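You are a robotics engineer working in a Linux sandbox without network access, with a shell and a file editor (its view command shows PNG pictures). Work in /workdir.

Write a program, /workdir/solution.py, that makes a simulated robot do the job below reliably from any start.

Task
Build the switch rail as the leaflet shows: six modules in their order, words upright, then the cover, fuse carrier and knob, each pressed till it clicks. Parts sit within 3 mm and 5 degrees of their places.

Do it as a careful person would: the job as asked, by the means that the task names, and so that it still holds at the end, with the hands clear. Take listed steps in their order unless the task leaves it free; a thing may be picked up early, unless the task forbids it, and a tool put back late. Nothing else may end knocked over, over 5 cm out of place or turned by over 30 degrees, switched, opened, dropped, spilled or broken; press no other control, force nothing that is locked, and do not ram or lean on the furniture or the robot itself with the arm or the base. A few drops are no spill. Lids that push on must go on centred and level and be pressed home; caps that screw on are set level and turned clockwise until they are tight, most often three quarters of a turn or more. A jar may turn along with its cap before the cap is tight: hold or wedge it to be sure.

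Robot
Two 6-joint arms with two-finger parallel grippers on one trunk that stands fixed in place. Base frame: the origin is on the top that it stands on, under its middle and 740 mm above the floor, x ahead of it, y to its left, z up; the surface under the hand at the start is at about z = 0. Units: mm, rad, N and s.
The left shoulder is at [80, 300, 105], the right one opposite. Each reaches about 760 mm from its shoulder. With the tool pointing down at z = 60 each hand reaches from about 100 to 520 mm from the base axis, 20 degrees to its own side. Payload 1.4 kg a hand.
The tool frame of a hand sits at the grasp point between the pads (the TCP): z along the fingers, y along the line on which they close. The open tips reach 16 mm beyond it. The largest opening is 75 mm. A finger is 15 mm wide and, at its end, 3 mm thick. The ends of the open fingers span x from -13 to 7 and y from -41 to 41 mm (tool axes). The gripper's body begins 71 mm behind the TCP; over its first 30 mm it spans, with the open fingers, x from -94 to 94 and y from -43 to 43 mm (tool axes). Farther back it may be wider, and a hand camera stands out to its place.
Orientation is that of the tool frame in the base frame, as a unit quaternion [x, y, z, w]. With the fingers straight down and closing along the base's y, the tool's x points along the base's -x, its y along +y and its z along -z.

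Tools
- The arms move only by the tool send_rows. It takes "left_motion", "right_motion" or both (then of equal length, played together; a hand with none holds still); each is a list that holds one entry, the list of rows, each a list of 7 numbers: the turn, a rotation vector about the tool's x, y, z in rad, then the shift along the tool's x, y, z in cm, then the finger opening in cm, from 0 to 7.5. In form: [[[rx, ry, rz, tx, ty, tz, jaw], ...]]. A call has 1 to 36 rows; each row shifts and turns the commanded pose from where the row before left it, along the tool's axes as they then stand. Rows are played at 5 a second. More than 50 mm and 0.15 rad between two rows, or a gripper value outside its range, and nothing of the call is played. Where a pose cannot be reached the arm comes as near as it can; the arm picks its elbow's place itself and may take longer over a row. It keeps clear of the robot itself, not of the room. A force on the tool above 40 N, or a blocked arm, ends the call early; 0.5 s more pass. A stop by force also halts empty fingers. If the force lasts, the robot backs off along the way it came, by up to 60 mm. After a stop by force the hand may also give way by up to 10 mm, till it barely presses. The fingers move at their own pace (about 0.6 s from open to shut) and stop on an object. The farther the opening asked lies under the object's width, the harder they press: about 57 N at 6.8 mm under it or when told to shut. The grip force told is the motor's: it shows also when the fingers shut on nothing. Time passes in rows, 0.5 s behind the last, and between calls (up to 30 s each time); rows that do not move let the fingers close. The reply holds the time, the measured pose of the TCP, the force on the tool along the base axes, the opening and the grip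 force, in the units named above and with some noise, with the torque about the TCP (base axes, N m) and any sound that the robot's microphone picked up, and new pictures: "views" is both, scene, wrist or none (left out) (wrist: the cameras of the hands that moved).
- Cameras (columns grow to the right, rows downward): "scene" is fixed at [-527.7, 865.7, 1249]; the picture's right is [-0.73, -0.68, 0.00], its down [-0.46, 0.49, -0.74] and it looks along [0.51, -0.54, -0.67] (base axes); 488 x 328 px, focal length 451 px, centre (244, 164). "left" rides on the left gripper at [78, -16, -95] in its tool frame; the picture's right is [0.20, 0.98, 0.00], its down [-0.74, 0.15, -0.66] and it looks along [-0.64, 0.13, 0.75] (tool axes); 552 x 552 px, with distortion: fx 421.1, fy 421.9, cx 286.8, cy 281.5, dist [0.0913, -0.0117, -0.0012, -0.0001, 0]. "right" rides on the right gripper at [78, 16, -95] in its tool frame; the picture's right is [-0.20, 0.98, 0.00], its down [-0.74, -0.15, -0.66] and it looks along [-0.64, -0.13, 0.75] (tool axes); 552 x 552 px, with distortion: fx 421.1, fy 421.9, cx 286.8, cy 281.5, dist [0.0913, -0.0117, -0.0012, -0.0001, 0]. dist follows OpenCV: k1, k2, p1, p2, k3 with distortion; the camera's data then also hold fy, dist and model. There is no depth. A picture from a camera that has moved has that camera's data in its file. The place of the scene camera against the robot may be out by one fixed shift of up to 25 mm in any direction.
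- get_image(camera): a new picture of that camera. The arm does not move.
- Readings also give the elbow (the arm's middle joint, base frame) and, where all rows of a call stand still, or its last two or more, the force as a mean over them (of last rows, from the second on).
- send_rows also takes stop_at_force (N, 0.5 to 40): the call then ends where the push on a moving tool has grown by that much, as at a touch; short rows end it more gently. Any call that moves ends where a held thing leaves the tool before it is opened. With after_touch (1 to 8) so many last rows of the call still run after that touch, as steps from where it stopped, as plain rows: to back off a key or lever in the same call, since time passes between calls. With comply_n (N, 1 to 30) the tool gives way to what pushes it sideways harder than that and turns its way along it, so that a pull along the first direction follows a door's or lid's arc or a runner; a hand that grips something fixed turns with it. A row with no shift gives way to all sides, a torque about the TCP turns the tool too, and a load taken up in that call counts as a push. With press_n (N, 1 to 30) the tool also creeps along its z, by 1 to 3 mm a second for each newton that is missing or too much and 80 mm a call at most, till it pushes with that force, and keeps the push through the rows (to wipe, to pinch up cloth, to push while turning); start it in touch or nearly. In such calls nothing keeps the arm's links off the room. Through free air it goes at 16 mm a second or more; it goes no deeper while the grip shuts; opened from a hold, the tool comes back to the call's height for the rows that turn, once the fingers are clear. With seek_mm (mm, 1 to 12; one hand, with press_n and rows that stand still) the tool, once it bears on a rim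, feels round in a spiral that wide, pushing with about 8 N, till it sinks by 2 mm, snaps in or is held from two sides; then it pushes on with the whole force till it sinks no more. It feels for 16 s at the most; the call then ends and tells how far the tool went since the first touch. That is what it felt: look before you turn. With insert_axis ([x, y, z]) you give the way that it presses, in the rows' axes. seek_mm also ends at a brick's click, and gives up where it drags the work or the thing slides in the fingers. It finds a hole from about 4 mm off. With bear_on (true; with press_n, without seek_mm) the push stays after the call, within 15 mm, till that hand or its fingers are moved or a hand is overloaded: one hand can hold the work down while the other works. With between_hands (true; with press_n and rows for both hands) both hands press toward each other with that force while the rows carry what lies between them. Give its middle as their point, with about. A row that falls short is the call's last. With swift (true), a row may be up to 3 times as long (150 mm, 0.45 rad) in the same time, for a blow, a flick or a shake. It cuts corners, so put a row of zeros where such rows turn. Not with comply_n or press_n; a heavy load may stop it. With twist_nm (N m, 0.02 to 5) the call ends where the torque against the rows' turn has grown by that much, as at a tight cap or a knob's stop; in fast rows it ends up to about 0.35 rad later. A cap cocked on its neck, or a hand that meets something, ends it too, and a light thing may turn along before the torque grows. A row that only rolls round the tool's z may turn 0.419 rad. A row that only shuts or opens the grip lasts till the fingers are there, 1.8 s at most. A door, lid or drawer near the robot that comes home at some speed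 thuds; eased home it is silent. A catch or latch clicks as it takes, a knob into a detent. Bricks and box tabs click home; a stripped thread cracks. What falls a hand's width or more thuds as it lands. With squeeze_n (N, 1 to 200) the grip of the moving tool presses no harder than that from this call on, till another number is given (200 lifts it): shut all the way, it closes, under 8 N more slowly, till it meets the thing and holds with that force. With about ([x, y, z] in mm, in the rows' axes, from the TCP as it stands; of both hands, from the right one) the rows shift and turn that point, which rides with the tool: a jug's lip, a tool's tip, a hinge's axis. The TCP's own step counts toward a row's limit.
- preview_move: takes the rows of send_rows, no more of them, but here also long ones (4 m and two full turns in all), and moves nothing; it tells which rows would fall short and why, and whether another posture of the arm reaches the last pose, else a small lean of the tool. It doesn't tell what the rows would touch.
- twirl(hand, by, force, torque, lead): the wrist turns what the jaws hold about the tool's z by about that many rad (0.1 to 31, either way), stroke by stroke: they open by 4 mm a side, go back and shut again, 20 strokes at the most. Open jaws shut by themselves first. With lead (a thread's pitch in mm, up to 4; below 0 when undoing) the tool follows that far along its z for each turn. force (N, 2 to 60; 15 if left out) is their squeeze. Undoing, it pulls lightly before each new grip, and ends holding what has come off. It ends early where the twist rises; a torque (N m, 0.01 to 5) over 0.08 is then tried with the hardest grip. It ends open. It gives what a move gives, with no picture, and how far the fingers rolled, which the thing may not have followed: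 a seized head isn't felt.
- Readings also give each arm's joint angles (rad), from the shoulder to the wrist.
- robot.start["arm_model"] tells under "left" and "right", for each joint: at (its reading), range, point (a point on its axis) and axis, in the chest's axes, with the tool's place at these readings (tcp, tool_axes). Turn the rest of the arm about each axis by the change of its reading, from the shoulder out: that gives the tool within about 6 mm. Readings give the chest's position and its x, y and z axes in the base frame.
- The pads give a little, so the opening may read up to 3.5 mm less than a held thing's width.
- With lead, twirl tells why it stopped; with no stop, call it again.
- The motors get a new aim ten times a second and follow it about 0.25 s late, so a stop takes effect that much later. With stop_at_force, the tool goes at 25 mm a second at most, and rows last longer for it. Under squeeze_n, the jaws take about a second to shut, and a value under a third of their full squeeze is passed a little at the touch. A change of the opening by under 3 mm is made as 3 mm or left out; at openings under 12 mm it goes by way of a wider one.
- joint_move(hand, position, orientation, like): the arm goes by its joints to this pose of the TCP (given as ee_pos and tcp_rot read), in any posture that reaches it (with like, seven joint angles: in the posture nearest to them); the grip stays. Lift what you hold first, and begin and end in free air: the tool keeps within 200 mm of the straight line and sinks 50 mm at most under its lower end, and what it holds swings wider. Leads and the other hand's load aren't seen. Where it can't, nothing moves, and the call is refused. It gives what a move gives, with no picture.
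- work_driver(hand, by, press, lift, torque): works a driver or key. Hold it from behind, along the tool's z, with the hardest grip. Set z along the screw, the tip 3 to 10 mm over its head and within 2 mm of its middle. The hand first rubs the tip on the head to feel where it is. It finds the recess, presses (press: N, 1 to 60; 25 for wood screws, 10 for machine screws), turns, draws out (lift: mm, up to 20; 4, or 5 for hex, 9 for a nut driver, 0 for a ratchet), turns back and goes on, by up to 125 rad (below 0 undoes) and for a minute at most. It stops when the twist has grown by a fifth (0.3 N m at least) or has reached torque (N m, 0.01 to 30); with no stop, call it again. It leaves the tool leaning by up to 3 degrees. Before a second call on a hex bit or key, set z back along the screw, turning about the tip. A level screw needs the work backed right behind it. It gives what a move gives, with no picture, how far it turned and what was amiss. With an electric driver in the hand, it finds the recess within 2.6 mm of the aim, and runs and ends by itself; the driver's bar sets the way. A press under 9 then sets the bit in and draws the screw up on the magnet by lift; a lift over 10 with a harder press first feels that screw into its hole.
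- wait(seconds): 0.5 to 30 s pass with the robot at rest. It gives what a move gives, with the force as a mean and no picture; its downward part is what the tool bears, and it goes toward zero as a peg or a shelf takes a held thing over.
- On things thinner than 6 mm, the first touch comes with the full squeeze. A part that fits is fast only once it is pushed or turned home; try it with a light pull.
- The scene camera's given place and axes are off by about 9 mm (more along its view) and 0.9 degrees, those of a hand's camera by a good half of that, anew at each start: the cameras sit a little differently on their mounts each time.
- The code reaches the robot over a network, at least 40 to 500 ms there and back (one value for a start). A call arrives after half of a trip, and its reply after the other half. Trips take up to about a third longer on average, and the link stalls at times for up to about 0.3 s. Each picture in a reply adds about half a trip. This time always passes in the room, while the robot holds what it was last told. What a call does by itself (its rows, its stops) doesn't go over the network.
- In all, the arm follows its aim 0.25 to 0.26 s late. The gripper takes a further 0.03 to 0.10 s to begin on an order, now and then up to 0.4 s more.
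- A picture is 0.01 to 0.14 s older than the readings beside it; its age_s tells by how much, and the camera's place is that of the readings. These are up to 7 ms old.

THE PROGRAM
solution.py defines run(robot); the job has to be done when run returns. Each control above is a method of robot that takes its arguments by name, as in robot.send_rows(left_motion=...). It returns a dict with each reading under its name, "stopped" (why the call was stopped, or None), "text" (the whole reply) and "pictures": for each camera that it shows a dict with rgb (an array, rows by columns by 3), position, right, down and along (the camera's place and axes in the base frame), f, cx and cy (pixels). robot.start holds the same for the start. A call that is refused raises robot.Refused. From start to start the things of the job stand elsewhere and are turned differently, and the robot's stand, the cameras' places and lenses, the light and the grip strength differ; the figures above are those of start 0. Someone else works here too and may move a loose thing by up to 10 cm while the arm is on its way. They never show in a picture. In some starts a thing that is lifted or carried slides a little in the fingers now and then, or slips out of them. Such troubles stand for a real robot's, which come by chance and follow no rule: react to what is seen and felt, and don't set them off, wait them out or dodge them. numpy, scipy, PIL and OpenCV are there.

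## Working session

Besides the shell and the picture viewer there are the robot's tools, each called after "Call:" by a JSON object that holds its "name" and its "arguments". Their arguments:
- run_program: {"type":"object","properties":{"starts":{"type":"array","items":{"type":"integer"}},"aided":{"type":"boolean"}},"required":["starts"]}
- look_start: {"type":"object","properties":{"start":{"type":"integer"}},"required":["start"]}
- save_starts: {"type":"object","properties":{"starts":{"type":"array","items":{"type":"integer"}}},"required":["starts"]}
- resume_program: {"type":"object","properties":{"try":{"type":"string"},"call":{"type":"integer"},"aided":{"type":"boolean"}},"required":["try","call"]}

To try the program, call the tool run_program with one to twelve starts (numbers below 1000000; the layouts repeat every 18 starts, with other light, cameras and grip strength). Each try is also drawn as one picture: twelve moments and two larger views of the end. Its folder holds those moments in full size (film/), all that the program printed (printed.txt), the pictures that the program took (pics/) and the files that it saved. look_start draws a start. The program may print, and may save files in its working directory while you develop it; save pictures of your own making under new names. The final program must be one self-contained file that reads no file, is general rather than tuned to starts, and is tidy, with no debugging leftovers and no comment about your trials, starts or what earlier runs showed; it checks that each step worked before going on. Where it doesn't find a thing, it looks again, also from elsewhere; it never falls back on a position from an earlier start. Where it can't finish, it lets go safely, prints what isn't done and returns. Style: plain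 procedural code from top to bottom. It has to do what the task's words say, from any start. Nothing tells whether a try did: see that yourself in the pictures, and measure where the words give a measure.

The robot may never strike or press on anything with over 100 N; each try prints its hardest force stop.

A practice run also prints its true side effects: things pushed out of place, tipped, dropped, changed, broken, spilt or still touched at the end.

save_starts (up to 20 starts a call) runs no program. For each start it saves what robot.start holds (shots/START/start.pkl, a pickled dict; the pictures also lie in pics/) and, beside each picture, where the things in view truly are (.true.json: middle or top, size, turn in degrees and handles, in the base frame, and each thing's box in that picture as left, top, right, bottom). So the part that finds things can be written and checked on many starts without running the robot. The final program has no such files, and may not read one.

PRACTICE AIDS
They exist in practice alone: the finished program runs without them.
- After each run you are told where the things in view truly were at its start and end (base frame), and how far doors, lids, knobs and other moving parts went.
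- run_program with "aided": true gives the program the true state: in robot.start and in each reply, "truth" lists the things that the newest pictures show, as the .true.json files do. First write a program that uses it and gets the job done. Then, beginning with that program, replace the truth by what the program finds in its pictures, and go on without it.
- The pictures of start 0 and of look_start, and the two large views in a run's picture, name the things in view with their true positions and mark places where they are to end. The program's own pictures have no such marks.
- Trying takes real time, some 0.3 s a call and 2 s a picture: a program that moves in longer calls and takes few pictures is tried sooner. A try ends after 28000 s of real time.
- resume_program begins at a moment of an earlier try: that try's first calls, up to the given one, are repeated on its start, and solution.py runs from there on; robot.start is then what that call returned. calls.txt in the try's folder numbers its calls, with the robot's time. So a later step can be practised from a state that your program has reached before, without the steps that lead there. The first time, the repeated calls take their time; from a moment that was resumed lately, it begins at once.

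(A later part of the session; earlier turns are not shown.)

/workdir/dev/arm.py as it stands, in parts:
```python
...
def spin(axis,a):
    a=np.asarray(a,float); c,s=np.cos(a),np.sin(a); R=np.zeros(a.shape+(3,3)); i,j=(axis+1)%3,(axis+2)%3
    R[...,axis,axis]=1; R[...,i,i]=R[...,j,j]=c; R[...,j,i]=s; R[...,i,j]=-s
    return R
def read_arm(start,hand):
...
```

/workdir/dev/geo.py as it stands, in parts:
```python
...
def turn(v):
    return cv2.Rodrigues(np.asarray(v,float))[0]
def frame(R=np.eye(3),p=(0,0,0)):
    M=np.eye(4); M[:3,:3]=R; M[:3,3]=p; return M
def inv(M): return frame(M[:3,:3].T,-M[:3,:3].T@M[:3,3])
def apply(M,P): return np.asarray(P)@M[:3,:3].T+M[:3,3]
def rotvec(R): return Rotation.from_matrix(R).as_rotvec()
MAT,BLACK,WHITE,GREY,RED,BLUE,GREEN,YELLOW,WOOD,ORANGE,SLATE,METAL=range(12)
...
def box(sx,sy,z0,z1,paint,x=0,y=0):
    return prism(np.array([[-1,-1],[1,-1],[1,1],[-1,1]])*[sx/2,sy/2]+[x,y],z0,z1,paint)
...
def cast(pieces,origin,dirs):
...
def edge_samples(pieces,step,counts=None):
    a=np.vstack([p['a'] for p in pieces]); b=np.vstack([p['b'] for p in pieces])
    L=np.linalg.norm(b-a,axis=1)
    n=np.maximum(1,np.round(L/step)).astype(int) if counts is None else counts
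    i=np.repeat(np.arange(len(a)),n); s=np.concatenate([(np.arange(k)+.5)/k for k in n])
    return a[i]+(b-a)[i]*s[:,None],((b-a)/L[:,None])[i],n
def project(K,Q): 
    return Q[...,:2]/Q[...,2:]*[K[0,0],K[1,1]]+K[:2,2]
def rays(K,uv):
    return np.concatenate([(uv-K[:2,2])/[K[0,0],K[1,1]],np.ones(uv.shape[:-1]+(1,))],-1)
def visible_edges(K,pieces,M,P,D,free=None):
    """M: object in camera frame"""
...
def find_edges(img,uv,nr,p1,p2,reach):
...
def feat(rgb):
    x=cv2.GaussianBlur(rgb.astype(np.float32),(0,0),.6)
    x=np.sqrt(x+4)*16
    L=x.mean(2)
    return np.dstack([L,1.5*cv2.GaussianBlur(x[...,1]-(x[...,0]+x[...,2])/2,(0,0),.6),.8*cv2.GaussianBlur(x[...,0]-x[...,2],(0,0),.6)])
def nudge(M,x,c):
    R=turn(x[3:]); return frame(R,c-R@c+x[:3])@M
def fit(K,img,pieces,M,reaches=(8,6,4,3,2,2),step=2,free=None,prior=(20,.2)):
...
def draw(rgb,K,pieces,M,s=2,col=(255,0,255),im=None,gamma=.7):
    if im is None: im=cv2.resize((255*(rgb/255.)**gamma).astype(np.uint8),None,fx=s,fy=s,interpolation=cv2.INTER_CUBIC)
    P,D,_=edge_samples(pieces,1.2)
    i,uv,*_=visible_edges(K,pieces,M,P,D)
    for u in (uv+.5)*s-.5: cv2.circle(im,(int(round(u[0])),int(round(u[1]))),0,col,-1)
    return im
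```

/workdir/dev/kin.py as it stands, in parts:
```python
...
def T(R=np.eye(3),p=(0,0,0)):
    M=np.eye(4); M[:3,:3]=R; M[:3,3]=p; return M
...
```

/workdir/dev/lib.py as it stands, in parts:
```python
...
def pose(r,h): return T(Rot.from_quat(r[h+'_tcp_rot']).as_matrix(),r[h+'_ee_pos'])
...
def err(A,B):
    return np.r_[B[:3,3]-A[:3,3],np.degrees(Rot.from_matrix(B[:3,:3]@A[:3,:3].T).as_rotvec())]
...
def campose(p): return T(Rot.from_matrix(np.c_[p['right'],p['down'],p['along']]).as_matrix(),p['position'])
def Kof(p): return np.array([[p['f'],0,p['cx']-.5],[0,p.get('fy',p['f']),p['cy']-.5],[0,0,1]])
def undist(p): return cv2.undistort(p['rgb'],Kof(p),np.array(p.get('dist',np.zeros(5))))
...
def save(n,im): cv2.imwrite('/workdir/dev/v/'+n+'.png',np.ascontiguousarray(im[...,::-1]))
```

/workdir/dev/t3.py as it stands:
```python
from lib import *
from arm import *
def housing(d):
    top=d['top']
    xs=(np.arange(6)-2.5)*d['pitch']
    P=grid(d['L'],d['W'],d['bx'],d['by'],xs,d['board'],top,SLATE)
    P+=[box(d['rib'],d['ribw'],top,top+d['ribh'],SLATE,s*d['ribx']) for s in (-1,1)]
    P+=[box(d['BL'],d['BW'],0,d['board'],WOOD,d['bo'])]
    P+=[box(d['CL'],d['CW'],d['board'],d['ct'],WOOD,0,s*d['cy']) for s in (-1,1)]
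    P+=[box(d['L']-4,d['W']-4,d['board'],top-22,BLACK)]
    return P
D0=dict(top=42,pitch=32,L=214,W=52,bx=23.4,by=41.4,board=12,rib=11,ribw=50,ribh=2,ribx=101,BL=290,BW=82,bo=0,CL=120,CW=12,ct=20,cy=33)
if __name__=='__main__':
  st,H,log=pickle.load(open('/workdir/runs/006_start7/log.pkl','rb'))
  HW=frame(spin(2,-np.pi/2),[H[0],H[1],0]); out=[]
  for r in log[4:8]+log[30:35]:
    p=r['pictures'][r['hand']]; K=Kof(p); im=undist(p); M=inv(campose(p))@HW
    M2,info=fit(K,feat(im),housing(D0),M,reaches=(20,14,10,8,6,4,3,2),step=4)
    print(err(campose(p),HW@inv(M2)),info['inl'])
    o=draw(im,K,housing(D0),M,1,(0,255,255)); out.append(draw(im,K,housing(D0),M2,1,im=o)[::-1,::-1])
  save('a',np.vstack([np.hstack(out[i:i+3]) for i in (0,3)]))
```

View /workdir/dev/v/a.png

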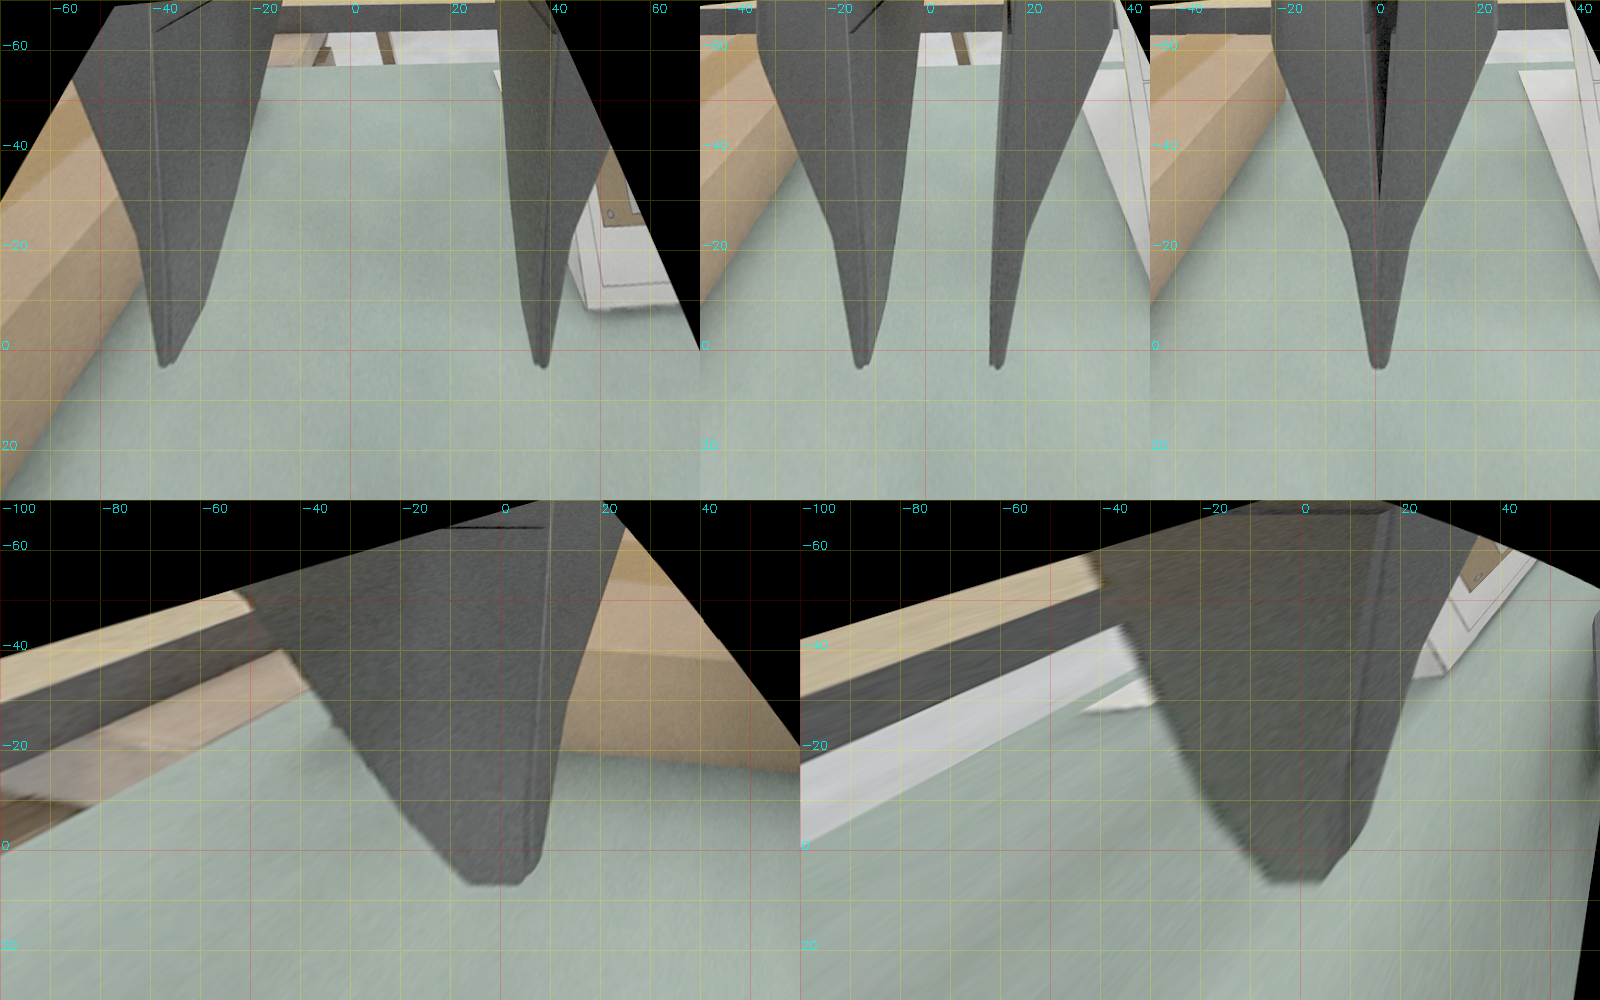

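```bash
cd /workdir/dev; cat >> geo.py <<'E'
def solid(lo,hi,paint):
    lo,hi=np.array(lo,float),np.array(hi,float); corners=np.vstack([lo,hi])
    sides=np.cross(np.roll(lo,-1,0)-lo,hi-lo); cap=np.cross(lo[1]-lo[0],lo[2]-lo[1])
    normals=np.vstack([sides,cap,cap]); normals/=np.linalg.norm(normals,axis=1)[:,None]
    on=np.vstack([lo,hi[0],lo[0]]); normals*=np.sign(((on-corners.mean(0))*normals).sum(1))[:,None]
    return dict(corners=corners,normals=normals,offsets=(normals*on).sum(1),a=np.vstack([lo,hi,lo]),b=np.vstack([np.roll(lo,-1,0),np.roll(hi,-1,0),hi]),paint=paint)
E
cat > ba.py <<'E'
from lib import *
from arm import *
import scipy.sparse as sp
def bundle(obs,build,D,keys,X,reaches,step=2,sil=False,sig=(20,.2),dsig=3.,filt=None):
    """obs: dict(K,img,M,g(group),arg,free). X[g]: 4x4 left-multiplied correction (camera frame) """
    D=dict(D); D0=dict(D); G=sorted(set(o['g'] for o in obs)); nk=len(keys)
    for reach in reaches:
        for o in obs:
            pc=build(D,o.get('arg')); P,Dr,o['n']=edge_samples(pc,step)
            i,uv,nr,p1,p2=visible_edges(o['K'],pc,X[o['g']]@o['M'],P,Dr,o.get('free'))
            k=((p1==0)|(p2==0)) if sil else np.ones(len(i),bool)
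            if filt: k&=filt(P[i],p1,p2)
            i,uv,nr,p1,p2=i[k],uv[k],nr[k],p1[k],p2[k]
            off,w=find_edges(o['img'],uv,nr,p1,p2,reach); o.update(i=i,nr=nr,tgt=(uv*nr).sum(1)+off,w=w)
            o['P']=P[i]; o['dP']=np.zeros((len(i),3,nk))
            for j,k in enumerate(keys):
                o['dP'][...,j]=(edge_samples(build({**D,k:D[k]+.01},o.get('arg')),step,o['n'])[0][i]-P[i])/.01
        Dl=np.array([D[k] for k in keys],float); dd=np.zeros(nk)
        for it in range(4):
            N=nk+6*len(G); A=np.zeros((N,N)); b=np.zeros(N)
            for o in obs:
                M=X[o['g']]@o['M']; K=o['K']; nr=o['nr']
                Q=apply(M,o['P']+o['dP']@dd); r=o['tgt']-(project(K,Q)*nr).sum(1)
                g=np.c_[nr*[K[0,0],K[1,1]]/Q[:,2:],np.zeros(len(Q))]; g[:,2]=-(g[:,:2]*Q[:,:2]).sum(1)/Q[:,2]
                J=np.c_[np.einsum('ni,nik->nk',g@M[:3,:3],o['dP']),g,np.cross(Q,g)]
                w=o['w']/(1+(r/(reach/4))**2); gi=nk+6*G.index(o['g']); idx=np.r_[:nk,gi:gi+6]
                A[np.ix_(idx,idx)]+=J.T@(J*w[:,None]); b[idx]+=J.T@(w*r); o['r']=r
            pr=np.r_[np.full(nk,1/dsig**2),np.tile(np.repeat(1/np.square(sig),3),len(G))]*5
            cur=np.concatenate([Dl+dd-[D0[k] for k in keys]]+[np.r_[X[g][:3,3],rotvec(X[g][:3,:3])] for g in G])
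            x=np.linalg.solve(A+np.diag(pr),b-pr*cur); dd+=x[:nk]
            for j,g in enumerate(G): X[g]=nudge(X[g],x[nk+6*j:nk+6*j+6],np.zeros(3))
        for k,v in zip(keys,Dl+dd): D[k]=v
        r=np.concatenate([o['r'] for o in obs]); print(reach,'med',np.median(np.abs(r)).round(3),'inl',np.mean(np.abs(r)<1).round(3),flush=True)
    return D,X
E
cat > t5.py <<'E'
from ba import *
def fingers(d,w):
    out=[]
    for s in (-1,1):
        sec=[[[x,s*(w/2+y),d[f'z{k}']] for x,y in ((d[f'a{k}'],d[f'g{k}']),(d[f'b{k}'],d[f'g{k}']),(d[f'b{k}'],d[f't{k}']),(d[f'a{k}'],d[f't{k}']))] for k in range(4)]
        out+=[solid(a,b,BLACK) for a,b in zip(sec,sec[1:])]
    return out
D=dict(z0=7,a0=-7,b0=4,g0=0,t0=1.8,z1=-8,a1=-20,b1=6,g1=0,t1=4,z2=-23,a2=-32,b2=7,g2=.3,t2=6.5,z3=-58,a3=-58,b3=10,g3=1.5,t3=22.5)
if __name__=='__main__':
  obs=[]
  def add(r,h,g):
    p=r['pictures'][h]; im=undist(p)
    free=cv2.erode((undist({**p,'rgb':p['rgb']*0+255})[...,0]>250).astype(np.uint8),np.ones((15,15)))
    obs.append(dict(K=Kof(p),rgb=im,img=feat(im),M=inv(campose(p))@pose(r,h),g=(g,h),arg=r[h+'_grip_width'],free=free))
  for s in (2,7,11):
    st,H,log=pickle.load(open(f'/workdir/runs/006_start{s}/log.pkl','rb'))
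    for r in log[0:4]+log[26:30]: add(r,r['hand'],s)
  for s in range(18):
    st=pickle.load(open(f'/workdir/shots/{s}/start.pkl','rb'))
    if s not in (2,7,11):
        for h in ('left','right'): add(st,h,s)
  X={o['g']:np.eye(4) for o in obs}
  _,X=bundle(obs,fingers,D,[],X,(30,20,14,8,5),step=1,sil=True,sig=(3,.005))
  D,X=bundle(obs,fingers,D,list(D),X,(8,5,4,3,3,2),step=1,sil=True,sig=(3,.005))
  print({k:round(float(v),2) for k,v in D.items()})
  E=[]
  for g in X:
    o=[o for o in obs if o['g']==g][0]; e=err(inv(o['M']),inv(X[g]@o['M'])); E.append(e); print(g,e,np.mean(np.abs(o['r'])<1).round(2))
  print(np.mean(E,0),np.std(E,0))
  out=[draw(o['rgb'],o['K'],fingers(D,o['arg']),X[o['g']]@o['M'],1,gamma=.5)[::-1,::-1][:400] for o in obs[8:14]]
  save('a',np.vstack([np.hstack(out[i:i+3]) for i in (0,3)]))
E
time python3 t5.py
```

```text
30 med 2.491 inl 0.249
20 med 1.87 inl 0.319
14 med 1.68 inl 0.349
8 med 1.461 inl 0.391
5 med 1.241 inl 0.437
8 med 0.497 inl 0.631
5 med 0.393 inl 0.685
4 med 0.326 inl 0.712
3 med 0.263 inl 0.743
3 med 0.238 inl 0.749
2 med 0.228 inl 0.766
{'z0': 14.34, 'a0': -4.68, 'b0': 6.28, 'g0': 0.02, 't0': 2.78, 'z1': -0.62, 'a1': -18.31, 'b1': 6.14, 'g1': 0.12, 't1': 5.56, 'z2': -12.75, 'a2': -29.64, 'b2': 6.39, 'g2': 0.98, 't2': 7.6, 'z3': -51.91, 'a3': -64.59, 'b3': 6.08, 'g3': 3.29, 't3': 24.27}
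(2, 'left') [-4.68  2.05  5.38  0.14  0.12 -0.16] 0.93
(2, 'right') [ 2.59  1.58  0.03  0.19 -0.1   0.03] 0.92
(7, 'left') [ 3.41  1.17 -5.72 -0.41 -0.15 -0.37] 0.82
(7, 'right') [ 1.38  3.05  0.12 -0.13 -0.2   0.23] 0.92
(11, 'left') [ 4.83  0.83 -4.55  0.36 -0.19 -0.55] 0.83
(11, 'right') [ 1.96 -0.66  7.43 -0.26 -0.07 -0.08] 0.97
(0, 'left') [ 8.54 -4.53 -3.92  0.15  0.26  0.13] 0.85
(0, 'right') [ 3.71 -2.72  6.34 -0.04  0.17  0.13] 0.5
(1, 'left') [ 4.19 -0.89 -7.59  0.14 -0.16  0.  ] 0.76
(1, 'right') [-2.24 -0.46 -4.18  0.1  -0.05 -0.04] 0.57
(3, 'left') [ 4.29  2.76 -8.98  0.07 -0.15 -0.09] 0.79
(3, 'right') [-4.52 -2.81 -0.52 -0.33 -0.03  0.2 ] 0.85
(4, 'left') [-2.04  3.39 -1.86 -0.4   0.    0.17] 0.86
(4, 'right') [ 9.76  1.68 -1.03  0.07  0.02 -0.06] 0.91
(5, 'left') [-1.79  2.38 -1.58  0.06  0.11 -0.19] 0.9
(5, 'right') [ 7.21  1.46 -7.88  0.22  0.23  0.06] 0.76
(6, 'left') [-0.64  5.61 -2.61  0.17  0.05 -0.27] 0.87
(6, 'right') [ 3.29  0.83 -7.62 -0.23 -0.14  0.36] 0.77
(8, 'left') [-2.16 -1.48  6.    0.17 -0.28 -0.12] 0.94
(8, 'right') [-8.77  0.34  7.25 -0.05 -0.02  0.18] 0.94
(9, 'left') [-0.53  3.69 -7.68  0.08 -0.17 -0.21] 0.73
(9, 'right') [-5.63 -3.42  6.18 -0.11  0.07  0.15] 0.55
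(10, 'left') [ 6.79 -0.68 -7.18 -0.06 -0.28 -0.04] 0.78
(10, 'right') [ 2.09  0.27 -0.29  0.24  0.17  0.09] 0.89
(12, 'left') [ 0.28 -0.77 -3.77  0.14 -0.15 -0.1 ] 0.83
(12, 'right') [-5.22  2.2   3.84  0.31 -0.24 -0.36] 0.93
(13, 'left') [-4.57  3.8   4.01  0.01  0.2  -0.11] 0.95
(13, 'right') [-1.13  0.92 -0.29  0.28  0.05 -0.4 ] 0.89
(14, 'left') [ 1.63 -7.36 -3.22  0.02 -0.19 -0.19] 0.83
(14, 'right') [ 3.33 -2.97 -4.07 -0.09 -0.05  0.15] 0.82
(15, 'left') [-6.19 -3.42  8.23 -0.03 -0.03 -0.1 ] 0.96
(15, 'right') [-9.59 -6.33  6.07  0.29  0.18 -0.16] 0.89
(16, 'left') [-0.18 -1.21 -4.96  0.3   0.02 -0.08] 0.81
(16, 'right') [-9.5  -2.39  2.61  0.07  0.01 -0.03] 0.9
(17, 'left') [-2.22  4.41 -0.92  0.38 -0.19 -0.13] 0.87
(17, 'right') [ 4.83  3.67 -4.15 -0.21  0.18 -0.12] 0.84
[ 0.07  0.11 -0.86  0.04 -0.03 -0.06] [4.89 2.98 5.06 0.21 0.15 0.19]
real	0m19.386s
user	0m18.808s
sys	0m1.005s
```

```bash
cd /workdir/dev; sed -i 's/for k in range(4)\]/for k in range(5)]/; s/^D=dict.*/D=dict(z0=15.5,a0=-4.7,b0=6.3,g0=0,t0=2.8,z1=0,a1=-18.3,b1=6.2,g1=0.1,t1=5.5,z2=-12,a2=-29.6,b2=6.3,g2=1,t2=7.6,z3=-35,a3=-50,b3=6.3,g3=2.3,t3=17,z4=-51,a4=-64,b4=6.3,g4=3.3,t4=24.3)/; s/D,list(D),X,(8,5,4,3,3,2)/D,[k for k in D if k not in ("z0","z1","z3","g0")],X,(8,5,5,4,4,3,3,2,2)/; s/(30,20,14,8,5)/(30,30,20,14,8,5)/; s/; print(g,e,np.mean.*//' t5.py; python3 t5.py | tail -4
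```

```text
2 med 0.226 inl 0.772
2 med 0.225 inl 0.774
{'z0': 15.5, 'a0': -4.98, 'b0': 6.02, 'g0': 0.0, 't0': 2.75, 'z1': 0.0, 'a1': -19.17, 'b1': 5.84, 'g1': 0.14, 't1': 5.66, 'z2': -11.29, 'a2': -29.58, 'b2': 5.93, 'g2': 0.92, 't2': 7.64, 'z3': -35.0, 'a3': -51.49, 'b3': 5.97, 'g3': 2.47, 't3': 17.53, 'z4': -50.69, 'a4': -64.22, 'b4': 5.22, 'g4': 3.22, 't4': 24.7}
[ 0.15 -0.06 -0.84  0.06 -0.02 -0.06] [4.99 3.18 4.54 0.2  0.16 0.19]
```

View /workdir/dev/v/a.png

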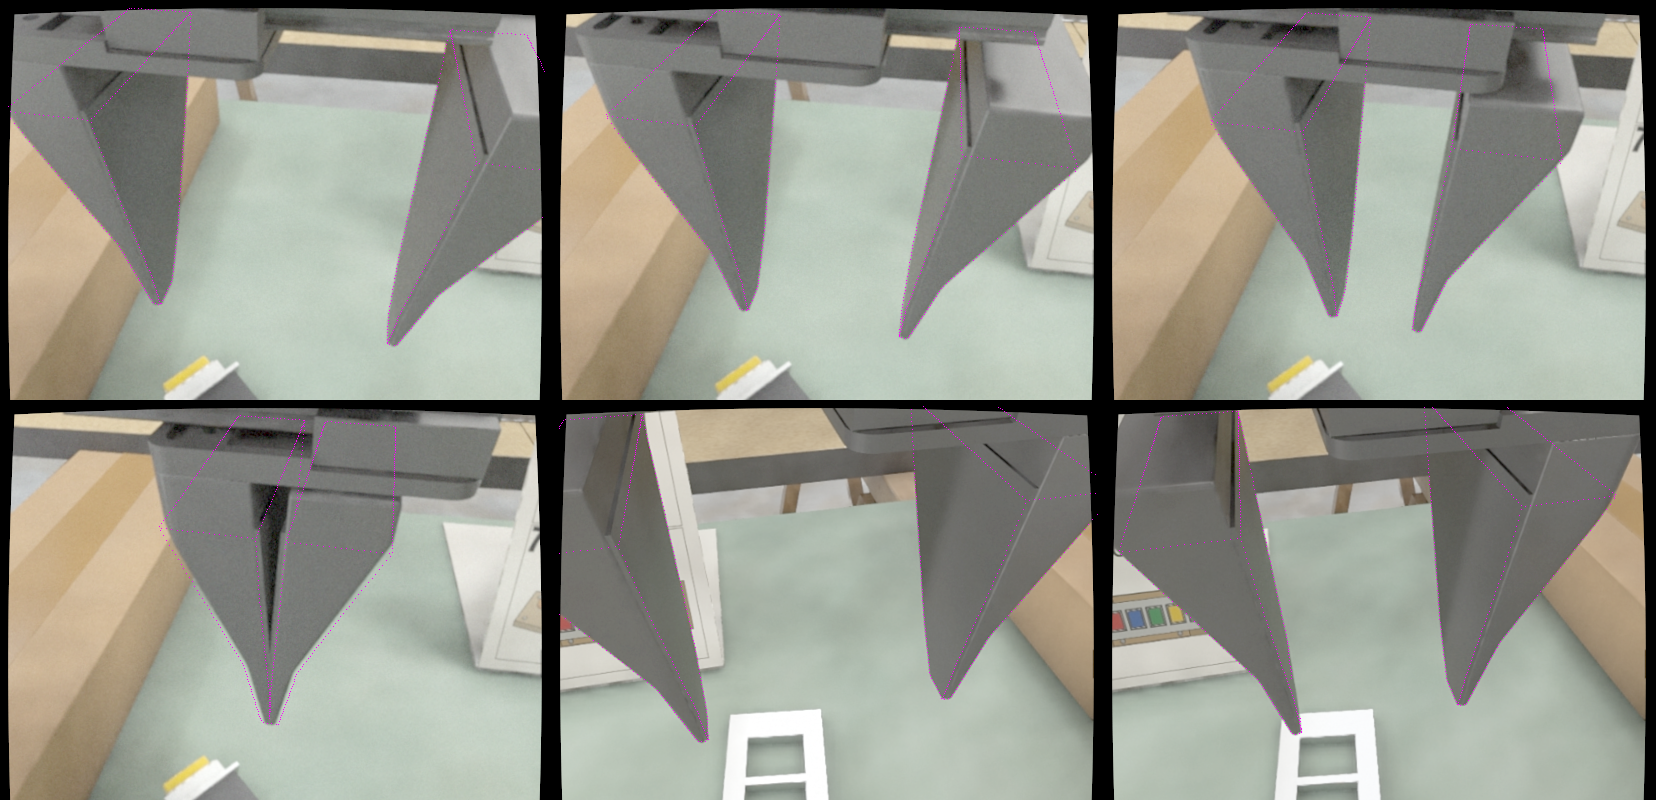

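```bash
cd /workdir/dev
cat >> geo.py <<'E'
FINGER=[(15.5,-5,6,0,2.75),(0,-19.2,5.9,.15,5.65),(-11.3,-29.6,5.9,.9,7.65),(-50.7,-65,5.9,3.3,24.5),(-68,-94,5.9,3.3,25)]
def fingers(w):
    out=[]
    for s in (-1,1):
        sec=[[[x,s*(w/2+y),z] for x,y in ((a,g),(b,g),(b,t),(a,t))] for z,a,b,g,t in FINGER]
        out+=[solid(a,b,BLACK) for a,b in zip(sec,sec[1:])]
    return out
def outline_mask(K,pieces,M,grow=0):
    m=np.zeros((552,552),np.uint8)
    for p in pieces:
        a,b=apply(M,p['a']),apply(M,p['b']); cut=(a[:,2]>5)!=(b[:,2]>5)
        Q=np.vstack([a[a[:,2]>5],b[b[:,2]>5],a[cut]+(b-a)[cut]*((5-a[cut,2:])/(b-a)[cut,2:])])
        if len(Q)>2: cv2.fillConvexPoly(m,cv2.convexHull(np.round(project(K,Q)*8).astype(np.int32)),1,shift=3)
    return cv2.dilate(m,cv2.getStructuringElement(cv2.MORPH_ELLIPSE,(2*grow+1,)*2)) if grow else m
def hand_mask(K,M,w):
    return outline_mask(K,fingers(w)+[box(122,160,-100,-62,BLACK,-39)],M,5)
E
cat > t6.py <<'E'
from ba import *
from t3 import housing,D0
obs=[]
for s in (2,7,11):
  st,H,log=pickle.load(open(f'/workdir/runs/006_start{s}/log.pkl','rb'))
  HW=frame(spin(2,-np.pi/2),[H[0],H[1],0])
  for h,lg in (('left',log[:26]),('right',log[26:])):
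    fo=[]
    for r in lg[:3]:
        p=r['pictures'][h]
        valid=cv2.erode((undist({**p,'rgb':p['rgb']*0+255})[...,0]>250).astype(np.uint8),np.ones((9,9)))
        fo.append(dict(K=Kof(p),img=feat(undist(p)),M=inv(campose(p))@pose(r,h),g=0,arg=r[h+'_grip_width'],free=valid))
    import io,contextlib
    with contextlib.redirect_stdout(io.StringIO()):
        _,X=bundle(fo,lambda d,w:fingers(w),{},[],{0:np.eye(4)},(30,20,14,8,5,3,2),step=1,sil=True,sig=(5,.007),filt=lambda P,a,b:P[:,2]>-48)
    X=X[0]; print(s,h,err(inv(fo[0]['M']),inv(X@fo[0]['M'])))
    for r in lg[4:]:
        p=r['pictures'][h]; K=Kof(p); im=undist(p); Mt=X@inv(campose(p))@pose(r,h)
        free=valid*(1-hand_mask(K,Mt,0)); C=campose(p)@inv(X); M=inv(C)@HW
        f=np.log(cv2.GaussianBlur(im.astype(np.float32),(0,0),1.5)+8); u=f[...,0]-f[...,1]; v=f[...,2]-f[...,1]
        g=(u+v)/2; mat=(g<np.percentile(g[free>0],25)+.03); u-=np.median(u[mat&(free>0)]); v-=np.median(v[mat&(free>0)])
        wood=(u-v>.35); slate=(~wood)&(u+v>.16); mat=~(wood|slate)
        ys,xs=np.mgrid[-20:143,-20:143]; uv=np.c_[xs.ravel(),ys.ravel()]*4.
        d,pt,_=cast(housing(D0),inv(M)[:3,3],rays(K,uv)@M[:3,:3]); pt=pt.reshape(163,163)[:,:]
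        ys,xs=np.mgrid[-20:158,-20:158]; uv=np.c_[xs.ravel(),ys.ravel()]*4.
        pt=cast(housing(D0),inv(M)[:3,3],rays(K,uv)@M[:3,:3])[1].reshape(178,178)
        sc=0
        for m,t in ((wood*2.-1,pt==WOOD),(slate*2.-1,(pt==SLATE)|(pt==BLACK))):
            sc=sc+cv2.matchTemplate(t.astype(np.float32),(m*free)[::4,::4].astype(np.float32),cv2.TM_CCORR)
        j,i=np.unravel_index(sc.argmax(),sc.shape); sh=(20-np.array([i,j]))*4
        M=frame(turn([-sh[1]/421,sh[0]/421,0]))@M
        img=feat(im)
        M2,info=fit(K,img,housing(D0),M,reaches=(16,12,10,8,6,4,3,2),step=4,free=free)
        obs.append(dict(K=K,img=img,rgb=im,M=M2,g=len(obs),free=free,s=s,h=h,C=C,HW=HW,tool=pose(r,h),mount=inv(Mt),inl=info['inl'],q=np.array(r[h+'_joint angles'])[[0,1,3,4,5,6]],arm=read_arm(st,h),force=r[h+'_wrist_force'],cmd=r['cmd']))
    print(np.array([o['inl'] for o in obs[-22:]]))
good=[o for o in obs if o['inl']>.4]
X={o['g']:np.eye(4) for o in obs}
D,X=bundle(good,lambda d,a:housing(d),D0,[k for k in D0 if k not in('pitch',)],X,(8,6,4,3,3,2,2),step=4)
print({k:round(float(v),2) for k,v in D.items()})
for o in obs:
    o['M'],info=fit(o['K'],o['img'],housing(D),X[o['g']]@o['M'],reaches=(8,6,4,3,2,2),step=3,free=o['free']); o['inl']=info['inl']
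print(np.array([o['inl'] for o in obs]))
out=[draw(o['rgb'],o['K'],housing(D),o['M'],1)[::-1,::-1][150:] for o in obs[3::22]]
save('a',np.vstack([np.hstack(out[i:i+3]) for i in (0,3)]))
pickle.dump([{k:v for k,v in o.items() if k not in('img','dP','P')} for o in obs],open('hobs.pkl','wb'))
E
time python3 t6.py
```

```text
2 left [-4.81  1.91  6.98  0.08 -0.03 -0.2 ]
[0.67 0.53 0.58 0.61 0.69 0.68 0.65 0.63 0.66 0.63 0.37 0.73 0.67 0.7  0.52 0.74 0.64 0.73 0.66 0.59 0.44 0.65]
2 right [ 2.58  1.75  1.75  0.26 -0.33  0.08]
[0.62 0.72 0.61 0.63 0.59 0.65 0.74 0.67 0.58 0.7  0.69 0.7  0.52 0.76 0.72 0.62 0.75 0.69 0.7  0.49 0.75 0.59]
7 left [ 3.42  0.91 -4.06 -0.49 -0.37 -0.45]
[0.56 0.48 0.5  0.49 0.55 0.64 0.33 0.45 0.54 0.53 0.41 0.44 0.52 0.43 0.41 0.63 0.33 0.51 0.58 0.38 0.61 0.41]
7 right [ 1.37  3.15  1.84 -0.07 -0.43  0.25]
[0.57 0.72 0.57 0.73 0.53 0.62 0.66 0.65 0.55 0.67 0.67 0.7  0.57 0.7  0.62 0.58 0.78 0.6  0.66 0.53 0.73 0.56]
11 left [ 4.82  0.59 -2.89  0.31 -0.41 -0.63]
[0.54 0.5  0.63 0.58 0.58 0.48 0.46 0.56 0.53 0.45 0.6  0.63 0.56 0.56 0.48 0.63 0.62 0.74 0.68 0.58 0.68 0.35]
11 right [ 1.97 -0.62  9.16 -0.22 -0.32 -0.08]
[0.32 0.55 0.45 0.73 0.61 0.52 0.25 0.59 0.51 0.69 0.68 0.68 0.5  0.6  0.45 0.22 0.44 0.67 0.4  0.6  0.64 0.29]
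8 med 0.514 inl 0.655
6 med 0.386 inl 0.706
4 med 0.312 inl 0.759
3 med 0.279 inl 0.792
3 med 0.277 inl 0.797
2 med 0.262 inl 0.817
2 med 0.262 inl 0.819
{'top': 42.24, 'pitch': 32.0, 'L': 218.37, 'W': 53.51, 'bx': 23.19, 'by': 41.8, 'board': 11.07, 'rib': 11.08, 'ribw': 49.28, 'ribh': 2.05, 'ribx': 102.81, 'BL': 296.74, 'BW': 82.63, 'bo': -2.5, 'CL': 123.47, 'CW': 12.95, 'ct': 21.35, 'cy': 33.78}
[0.85 0.62 0.76 0.83 0.81 0.94 0.81 0.79 0.83 0.69 0.8  0.9  0.89 0.86 0.52 0.9  0.87 0.76 0.84 0.7  0.85 0.83 0.79 0.91 0.85 0.7  0.8  0.83 0.89 0.89 0.82 0.85 0.83 0.85 0.83 0.88 0.87 0.85 0.94
 0.89 0.85 0.62 0.89 0.66 0.77 0.63 0.67 0.81 0.7  0.87 0.81 0.69 0.74 0.58 0.77 0.63 0.64 0.57 0.78 0.83 0.61 0.55 0.8  0.42 0.79 0.68 0.83 0.91 0.79 0.74 0.76 0.8  0.9  0.87 0.81 0.83 0.8  0.82
 0.8  0.86 0.81 0.84 0.88 0.89 0.86 0.79 0.89 0.63 0.83 0.8  0.81 0.71 0.82 0.78 0.83 0.77 0.78 0.8  0.93 0.87 0.72 0.71 0.67 0.82 0.85 0.81 0.86 0.87 0.72 0.49 0.86 0.64 0.46 0.76 0.85 0.85 0.24
 0.88 0.48 0.91 0.85 0.89 0.61 0.9  0.52 0.26 0.61 0.85 0.5  0.85 0.84 0.85]
real	1m58.806s
user	2m17.751s
sys	0m2.328s
```

View /workdir/dev/v/a.png

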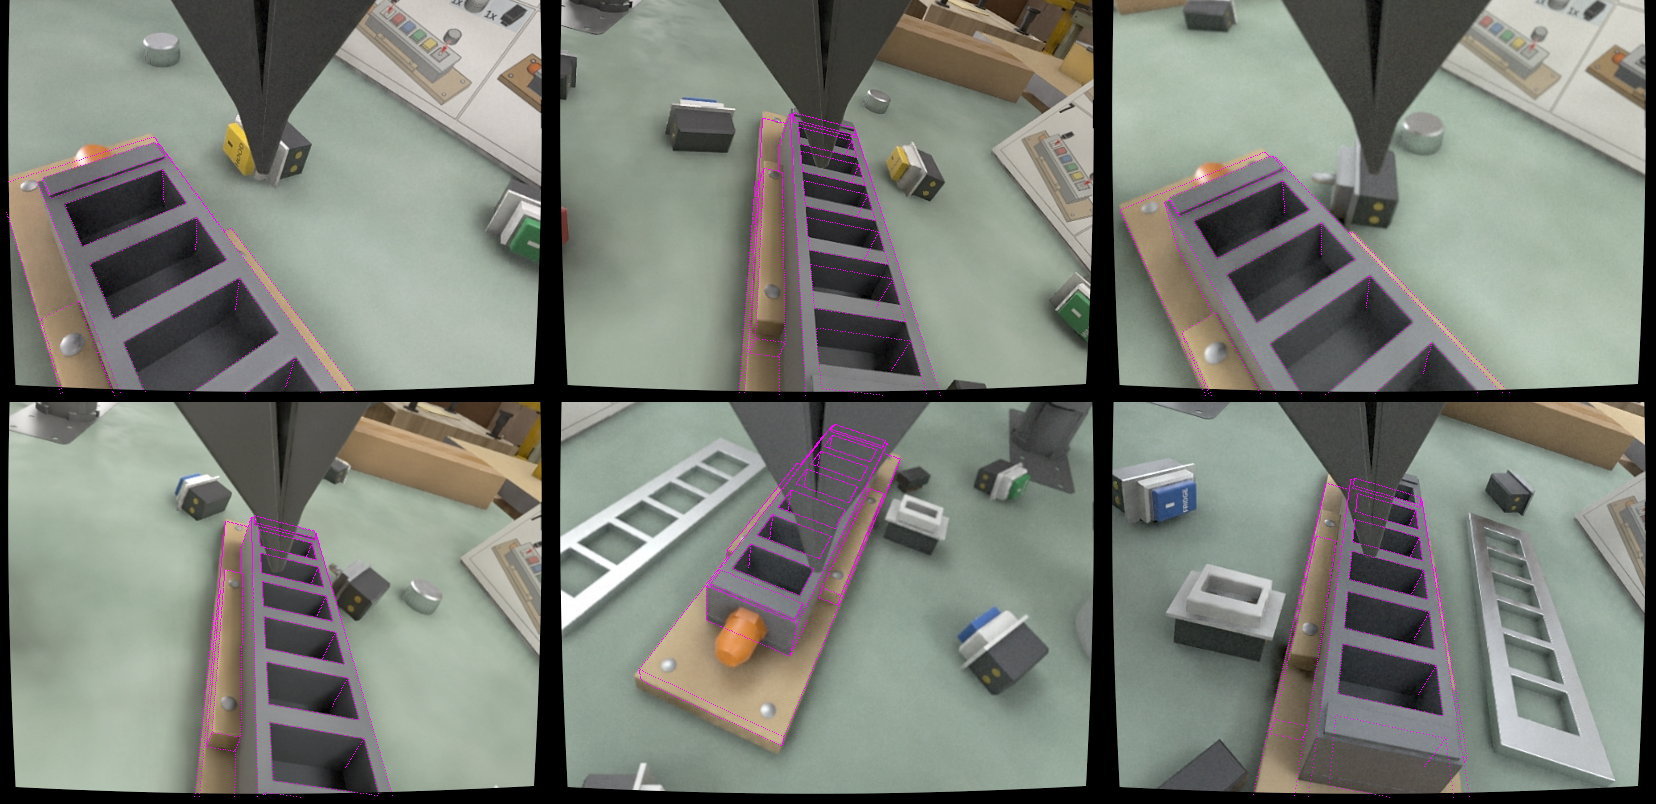

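```bash
cd /workdir/dev; cat > t7.py <<'E'
from ba import *
obs=pickle.load(open('hobs.pkl','rb'))
def design(o):
    Tt,pts,ax=fk(o['arm'],o['q']); c=o['C'][:3,3]
    J=np.vstack([np.cross(ax,c-pts).T,ax.T])
    return J,pts,ax,Tt
for s in (2,7,11):
  for h in ('left','right'):
    oo=[o for o in obs if o['s']==s and o['h']==h and o['inl']>.72]
    E=[];dq=[]
    for o in oo:
        Ct=o['HW']@inv(o['M']); e=err(o['C'],Ct); J,*_=design(o); e[3:]=np.radians(e[3:])
        E.append(e); dq.append(np.degrees(np.linalg.solve(J,e)))
    E=np.array(E);dq=np.array(dq)
    print(s,h,len(oo),'pos',E[:,:3].mean(0),E[:,:3].std(0),'rot',np.degrees(E[:,3:]).mean(0),np.degrees(E[:,3:]).std(0))
    print('    dq',dq.mean(0),dq.std(0))
    if s==7 and h=='left' or s==2 and h=='right':
        for o,d in zip(oo,dq): print('      ',o['q'],d,round(o['inl'],2))
E
python3 t7.py
```

```text
2 left 18 pos [-2.5   4.82  3.85] [3.24 3.6  2.05] rot [0.47 0.78 0.98] [0.24 0.23 0.21]
    dq [-0.43 -0.53 -0.14  1.63 -0.18  0.62] [0.53 0.63 0.83 0.42 0.21 0.6 ]
2 right 19 pos [-5.27 -0.07  4.57] [2.02 3.75 2.83] rot [-0.95 -1.26 -0.77] [0.33 0.42 0.18]
    dq [ 1.03 -0.97 -0.23  0.9   1.95  1.46] [0.66 0.46 0.62 0.5  0.36 0.67]
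       [0.68 0.2  1.69 1.13 1.49 0.42] [ 0.74 -1.21  0.51  0.42  1.5   1.08] 0.79
       [ 0.56  0.08  1.9   0.76  1.14 -0.18] [ 0.44 -1.21  0.55  0.66  1.65  0.53] 0.91
       [ 0.97 -0.    1.72  1.18  1.67 -1.62] [ 0.7  -0.31 -1.1   1.41  2.06  1.34] 0.85
       [0.59 0.29 1.53 1.25 1.14 1.61] [ 1.16 -0.68 -0.72  0.42  1.88  1.79] 0.8
       [0.63 0.34 1.52 1.24 1.21 0.74] [ 0.71 -1.16  0.21  0.29  1.66  1.46] 0.83
       [ 0.97 -0.07  1.95  1.01  1.64 -1.16] [ 0.88 -1.05  0.06  1.04  2.21  1.47] 0.89
       [ 0.43 -0.02  1.92  1.07  1.29  1.41] [ 0.97 -1.66  0.17  0.4   1.89  1.43] 0.89
       [ 1.14 -0.16  2.19  1.01  1.95 -1.75] [ 1.37 -0.97  0.02  1.24  2.5   2.08] 0.82
       [0.8  0.26 1.47 1.32 1.23 1.02] [ 1.61 -0.7  -0.54  0.57  1.95  2.05] 0.85
       [0.79 0.31 1.39 1.46 1.71 1.68] [ 1.91 -0.29 -0.74  0.51  1.99  2.44] 0.83
       [ 0.41 -0.17  2.06  1.01  1.13 -1.85] [-0.64 -0.83 -0.52  1.53  1.76 -0.37] 0.86
       [ 1.05  0.04  1.78  1.01  1.83 -1.62] [ 1.19 -0.39 -0.81  1.28  2.34  1.46] 0.83
       [ 1.15 -0.47  2.16  0.98  1.83 -0.2 ] [ 2.39 -1.35 -0.21  2.16  2.65  2.57] 0.88
       [ 0.47 -0.04  1.86  1.14  1.29  0.87] [ 0.49 -1.54  0.14  0.82  1.32  0.91] 0.87
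       [0.54 0.24 1.4  1.42 1.45 1.68] [ 0.87  0.01 -1.84  1.25  1.73  1.59] 0.85
       [ 0.65  0.15  1.47  1.25  1.37 -0.42] [ 0.38 -1.43  0.47  0.44  1.83  0.8 ] 0.94
       [ 0.57 -0.19  2.1   0.85  1.41  1.84] [ 1.82 -1.56 -0.03  0.61  2.6   1.82] 0.89
       [ 0.79 -0.11  1.66  1.32  1.74  0.11] [ 1.06 -1.21 -0.43  1.51  1.62  1.58] 0.85
       [1.07 0.05 1.92 0.77 1.8  0.4 ] [ 1.55 -0.82  0.5   0.59  1.96  1.79] 0.89
7 left 10 pos [4.11 7.91 3.21] [6.69 4.23 2.8 ] rot [ 2.74  0.35 -3.63] [0.76 0.89 0.13]
    dq [-0.51  0.52 -0.98  2.6   0.24 -4.54] [0.62 0.71 0.98 0.41 0.19 0.64]
       [1.03 0.47 1.18 1.35 1.76 0.25] [-0.08  0.5  -0.94  2.6   0.23 -4.09] 0.77
       [0.86 0.47 1.29 1.31 1.82 1.59] [-0.03  1.62 -2.54  2.9   0.36 -3.77] 0.81
       [ 0.91  0.38  1.54  0.74  1.43 -0.65] [-0.91  0.93 -1.14  2.86  0.   -4.95] 0.87
       [ 0.82 -0.11  2.02  0.69  1.67  0.72] [ 0.02 -0.13 -0.39  2.58  0.01 -4.47] 0.81
       [ 1.09 -0.17  1.95  1.17  1.75 -1.19] [-1.54 -0.48 -0.26  2.59 -0.02 -5.35] 0.74
       [1.04 0.28 1.6  1.25 2.08 1.  ] [ 0.24  0.29 -0.21  1.96  0.19 -3.79] 0.77
       [ 1.1  -0.02  1.96  0.8   1.7  -0.81] [-0.63 -0.35  0.44  2.06  0.52 -4.73] 0.78
       [ 0.76  0.14  1.73  0.94  1.31 -1.68] [-1.17  0.8  -1.51  3.01  0.31 -5.4 ] 0.83
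       [1.07 0.44 1.3  1.43 1.86 0.56] [ 0.16  0.3  -0.53  2.14  0.26 -3.67] 0.8
       [ 0.56  0.35  1.39  1.35  1.21 -1.86] [-1.21  1.68 -2.74  3.3   0.54 -5.17] 0.79
7 right 21 pos [-3.45 -2.25  6.11] [2.95 3.09 1.37] rot [-0.18 -0.47  1.24] [0.39 0.34 0.14]
    dq [ 0.32 -0.76 -0.63  1.35  0.13 -1.03] [0.58 0.43 0.55 0.45 0.28 0.62]
11 left 18 pos [-0.42  6.23  5.53] [4.47 4.2  1.67] rot [ 1.   -0.5  -2.91] [0.96 0.66 0.22]
    dq [-0.06 -0.5  -0.7   1.86  0.41 -3.28] [0.62 0.87 1.03 0.74 0.18 0.7 ]
11 right 13 pos [ 8.15 -6.51  0.45] [7.3  8.83 5.63] rot [-4.47  1.34  3.78] [1.1  0.78 0.22]
    dq [-1.4   3.15 -3.64  5.29  0.47 -5.49] [0.66 1.46 1.15 1.01 0.28 0.55]
```

```bash
cd /workdir/dev; cat > t8.py <<'E'
from ba import *
from scipy.optimize import least_squares
obs=[o for o in pickle.load(open('hobs.pkl','rb')) if o['inl']>.74]
S=[2,7,11]; A=[(s,h) for s in S for h in ('left','right')]
for o in obs:
    o['q']=ik(o['arm'],o['C']@inv(o['mount']))[0]; o['a']=A.index((o['s'],o['h']))
    Tt,pts,ax=fk(o['arm'],o['q'])
    com=[(pts[1]+pts[2])/2,(pts[2]+pts[3])/2,pts[3],pts[4],apply(Tt,[-40,0,-95])]; ms=[1.4,1.,.45,.4,.8]
    tau=np.zeros(6)
    for j in range(1,6):
        for c,m in list(zip(com,ms))[j-1:]: tau[j]+=ax[j]@np.cross(c-pts[j],[0,0,-9.81*m])/1000
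    o['tau']=tau
def res(x,mode,show=False):
    sc,dz=x[0],x[1]; Hs=x[2:11].reshape(3,3); P=x[11:].reshape(6,-1); R=[]
    for o in obs:
        p=P[o['a']]; dq=p[:6]+p[12:18]*o['tau']*('g' in mode)+p[18:24]*np.tanh(o['tau']/.05)*('b' in mode)
        Tt=fk(o['arm'],o['q']+np.radians(dq))[0]
        C=Tt@frame(turn(np.radians(p[6:9])),p[9:12])@o['mount']
        h=Hs[S.index(o['s'])]; HW=o['HW']@frame(spin(2,np.radians(h[2])),[h[0],h[1],dz])
        M=o['M'].copy(); top=apply(M,[0,0,42]); M[:3,3]+=top*sc/100
        E=inv(M@frame(p=[0,0,42]))@inv(C)@HW@frame(p=[0,0,42])
        R.append(np.r_[E[:3,3],np.degrees(rotvec(E[:3,:3]))])
    R=np.array(R)
    if show: return R
    sg=np.r_[[4]*6,[.4]*3,[.7]*3,[1]*6,[.5]*6]
    return np.r_[(R/[.5,.5,.5,.2,.2,.2]).ravel(),(P/sg).ravel()]
for mode in ('','g','gb'):
    f=least_squares(res,np.zeros(11+6*24),args=(mode,),loss='soft_l1',max_nfev=8); x=f.x; R=res(x,mode,True)
    print('mode',mode,'cost',f.cost,'scale%',x[0],'dz',x[1],'H',x[2:11]); print(' mad',np.median(np.abs(R),0)*1.48,'std',R.std(0)); print(x[11:].reshape(6,-1)[:,:12+6*len(mode)])
print(np.array([o['tau'] for o in obs]).mean(0),np.array([o['tau'] for o in obs]).std(0))
E
time python3 t8.py
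```

```text
mode  cost 678.5532982675907 scale% -3.21916182718511 dz -0.22720430909941947 H [ 0.1   0.4   0.17 -0.09 -0.07  0.64  0.02 -0.59 -0.44]
 mad [0.83 0.87 0.96 0.35 0.32 0.24] std [3.23 1.31 1.2  0.45 0.5  0.4 ]
[[-0.44  0.26  0.22  0.29 -0.38  0.59  0.    0.22 -0.17  0.36 -0.49 -0.22]
 [ 0.56 -0.04  0.22 -0.25  1.52  0.52 -0.17  0.02  0.28  0.23  0.25 -0.06]
 [-0.1   0.45  0.5   0.62  0.45 -1.73 -0.23  0.43  1.51  0.21  0.18 -0.09]
 [ 0.22 -0.27  0.06 -0.02 -0.06 -0.95 -0.09  0.15 -0.76  0.23 -0.17 -0.14]
 [ 0.12  0.03  0.24  0.33  0.47 -1.72  0.22  0.14  1.74  0.16 -0.11 -0.19]
 [-1.08  0.65  0.8   1.81  1.07 -1.95  0.62  0.45 -1.75 -0.04 -0.16 -0.18]]
mode g cost 2192.638343503853 scale% -1.1054980882059924 dz -0.2332434925144555 H [ 0.01  0.03 -0.01 -0.01  0.02 -0.15 -0.02 -0.08  0.04]
 mad [2.35 2.39 1.81 0.54 0.91 0.52] std [3.85 3.76 1.94 0.68 1.25 2.02]
[[-0.33 -0.08  0.01  0.2  -0.1   0.24  0.07  0.18 -0.21  0.08 -0.03 -0.07  0.   -0.05  0.14  0.15  0.01  0.  ]
 [-0.19 -0.09  0.01  0.07  0.51  0.15  0.1   0.11  0.14  0.11  0.01 -0.02 -0.   -0.09  0.05  0.05 -0.01 -0.  ]
 [-0.08 -0.03  0.06  0.14  0.16 -0.23 -0.07  0.1   0.21  0.03  0.02 -0.03  0.   -0.09  0.33  0.04  0.02 -0.  ]
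 [ 0.26 -0.15  0.    0.27  0.04 -0.34 -0.    0.22 -0.34  0.09  0.01 -0.08 -0.   -0.1   0.02  0.16 -0.01 -0.  ]
 [ 0.03 -0.1   0.01  0.18  0.18 -0.36 -0.1   0.09  0.34  0.04  0.01 -0.06  0.   -0.1   0.12  0.12  0.01 -0.  ]
 [-0.41 -0.03  0.09  0.31  0.36 -0.21  0.15  0.04 -0.18 -0.02 -0.03 -0.05  0.   -0.16  0.48  0.09  0.01  0.  ]]
mode gb cost 1609.6027463651715 scale% -1.7589648101379307 dz -0.31290457759835 H [ 0.03  0.09  0.01 -0.    0.01 -0.09 -0.03 -0.17  0.08]
 mad [1.59 1.66 1.24 0.54 0.52 0.4 ] std [3.47 2.72 1.3  0.62 0.99 1.88]
[[-0.4  -0.14 -0.01  0.24 -0.23  0.33  0.09  0.23 -0.25  0.16 -0.1  -0.1   0.    0.02  0.06  0.22 -0.    0.    0.   -0.14 -0.01  0.25  0.13  0.01]
 [-0.05 -0.14 -0.01  0.08  0.7   0.23  0.12  0.15  0.19  0.18  0.04 -0.05  0.   -0.01  0.01  0.08  0.01  0.    0.   -0.14 -0.01  0.08  0.02  0.  ]
 [-0.14 -0.05  0.05  0.18  0.27 -0.43 -0.14  0.18  0.39  0.06  0.03 -0.05  0.   -0.03  0.23  0.05  0.03 -0.   -0.   -0.05  0.05  0.18  0.14 -0.04]
 [ 0.26 -0.17 -0.01  0.22  0.09 -0.47 -0.11  0.26 -0.47  0.15  0.01 -0.09 -0.   -0.01 -0.02  0.18  0.01  0.   -0.   -0.17 -0.01  0.21  0.04  0.01]
 [ 0.02 -0.14 -0.01  0.22  0.3  -0.68 -0.11  0.16  0.66  0.08  0.02 -0.08 -0.   -0.03  0.07  0.18  0.01 -0.    0.   -0.14 -0.01  0.4   0.1  -0.04]
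 [-0.72 -0.04  0.08  0.46  0.63 -0.39  0.22  0.08 -0.35 -0.03 -0.04 -0.08 -0.   -0.09  0.38  0.12  0.01  0.    0.   -0.04  0.08  0.32  0.04  0.  ]]
[0.   6.9  5.68 0.4  0.03 0.  ] [0.   1.88 0.24 0.24 0.15 0.01]
real	2m4.664s
user	2m6.439s
sys	0m0.250s
```

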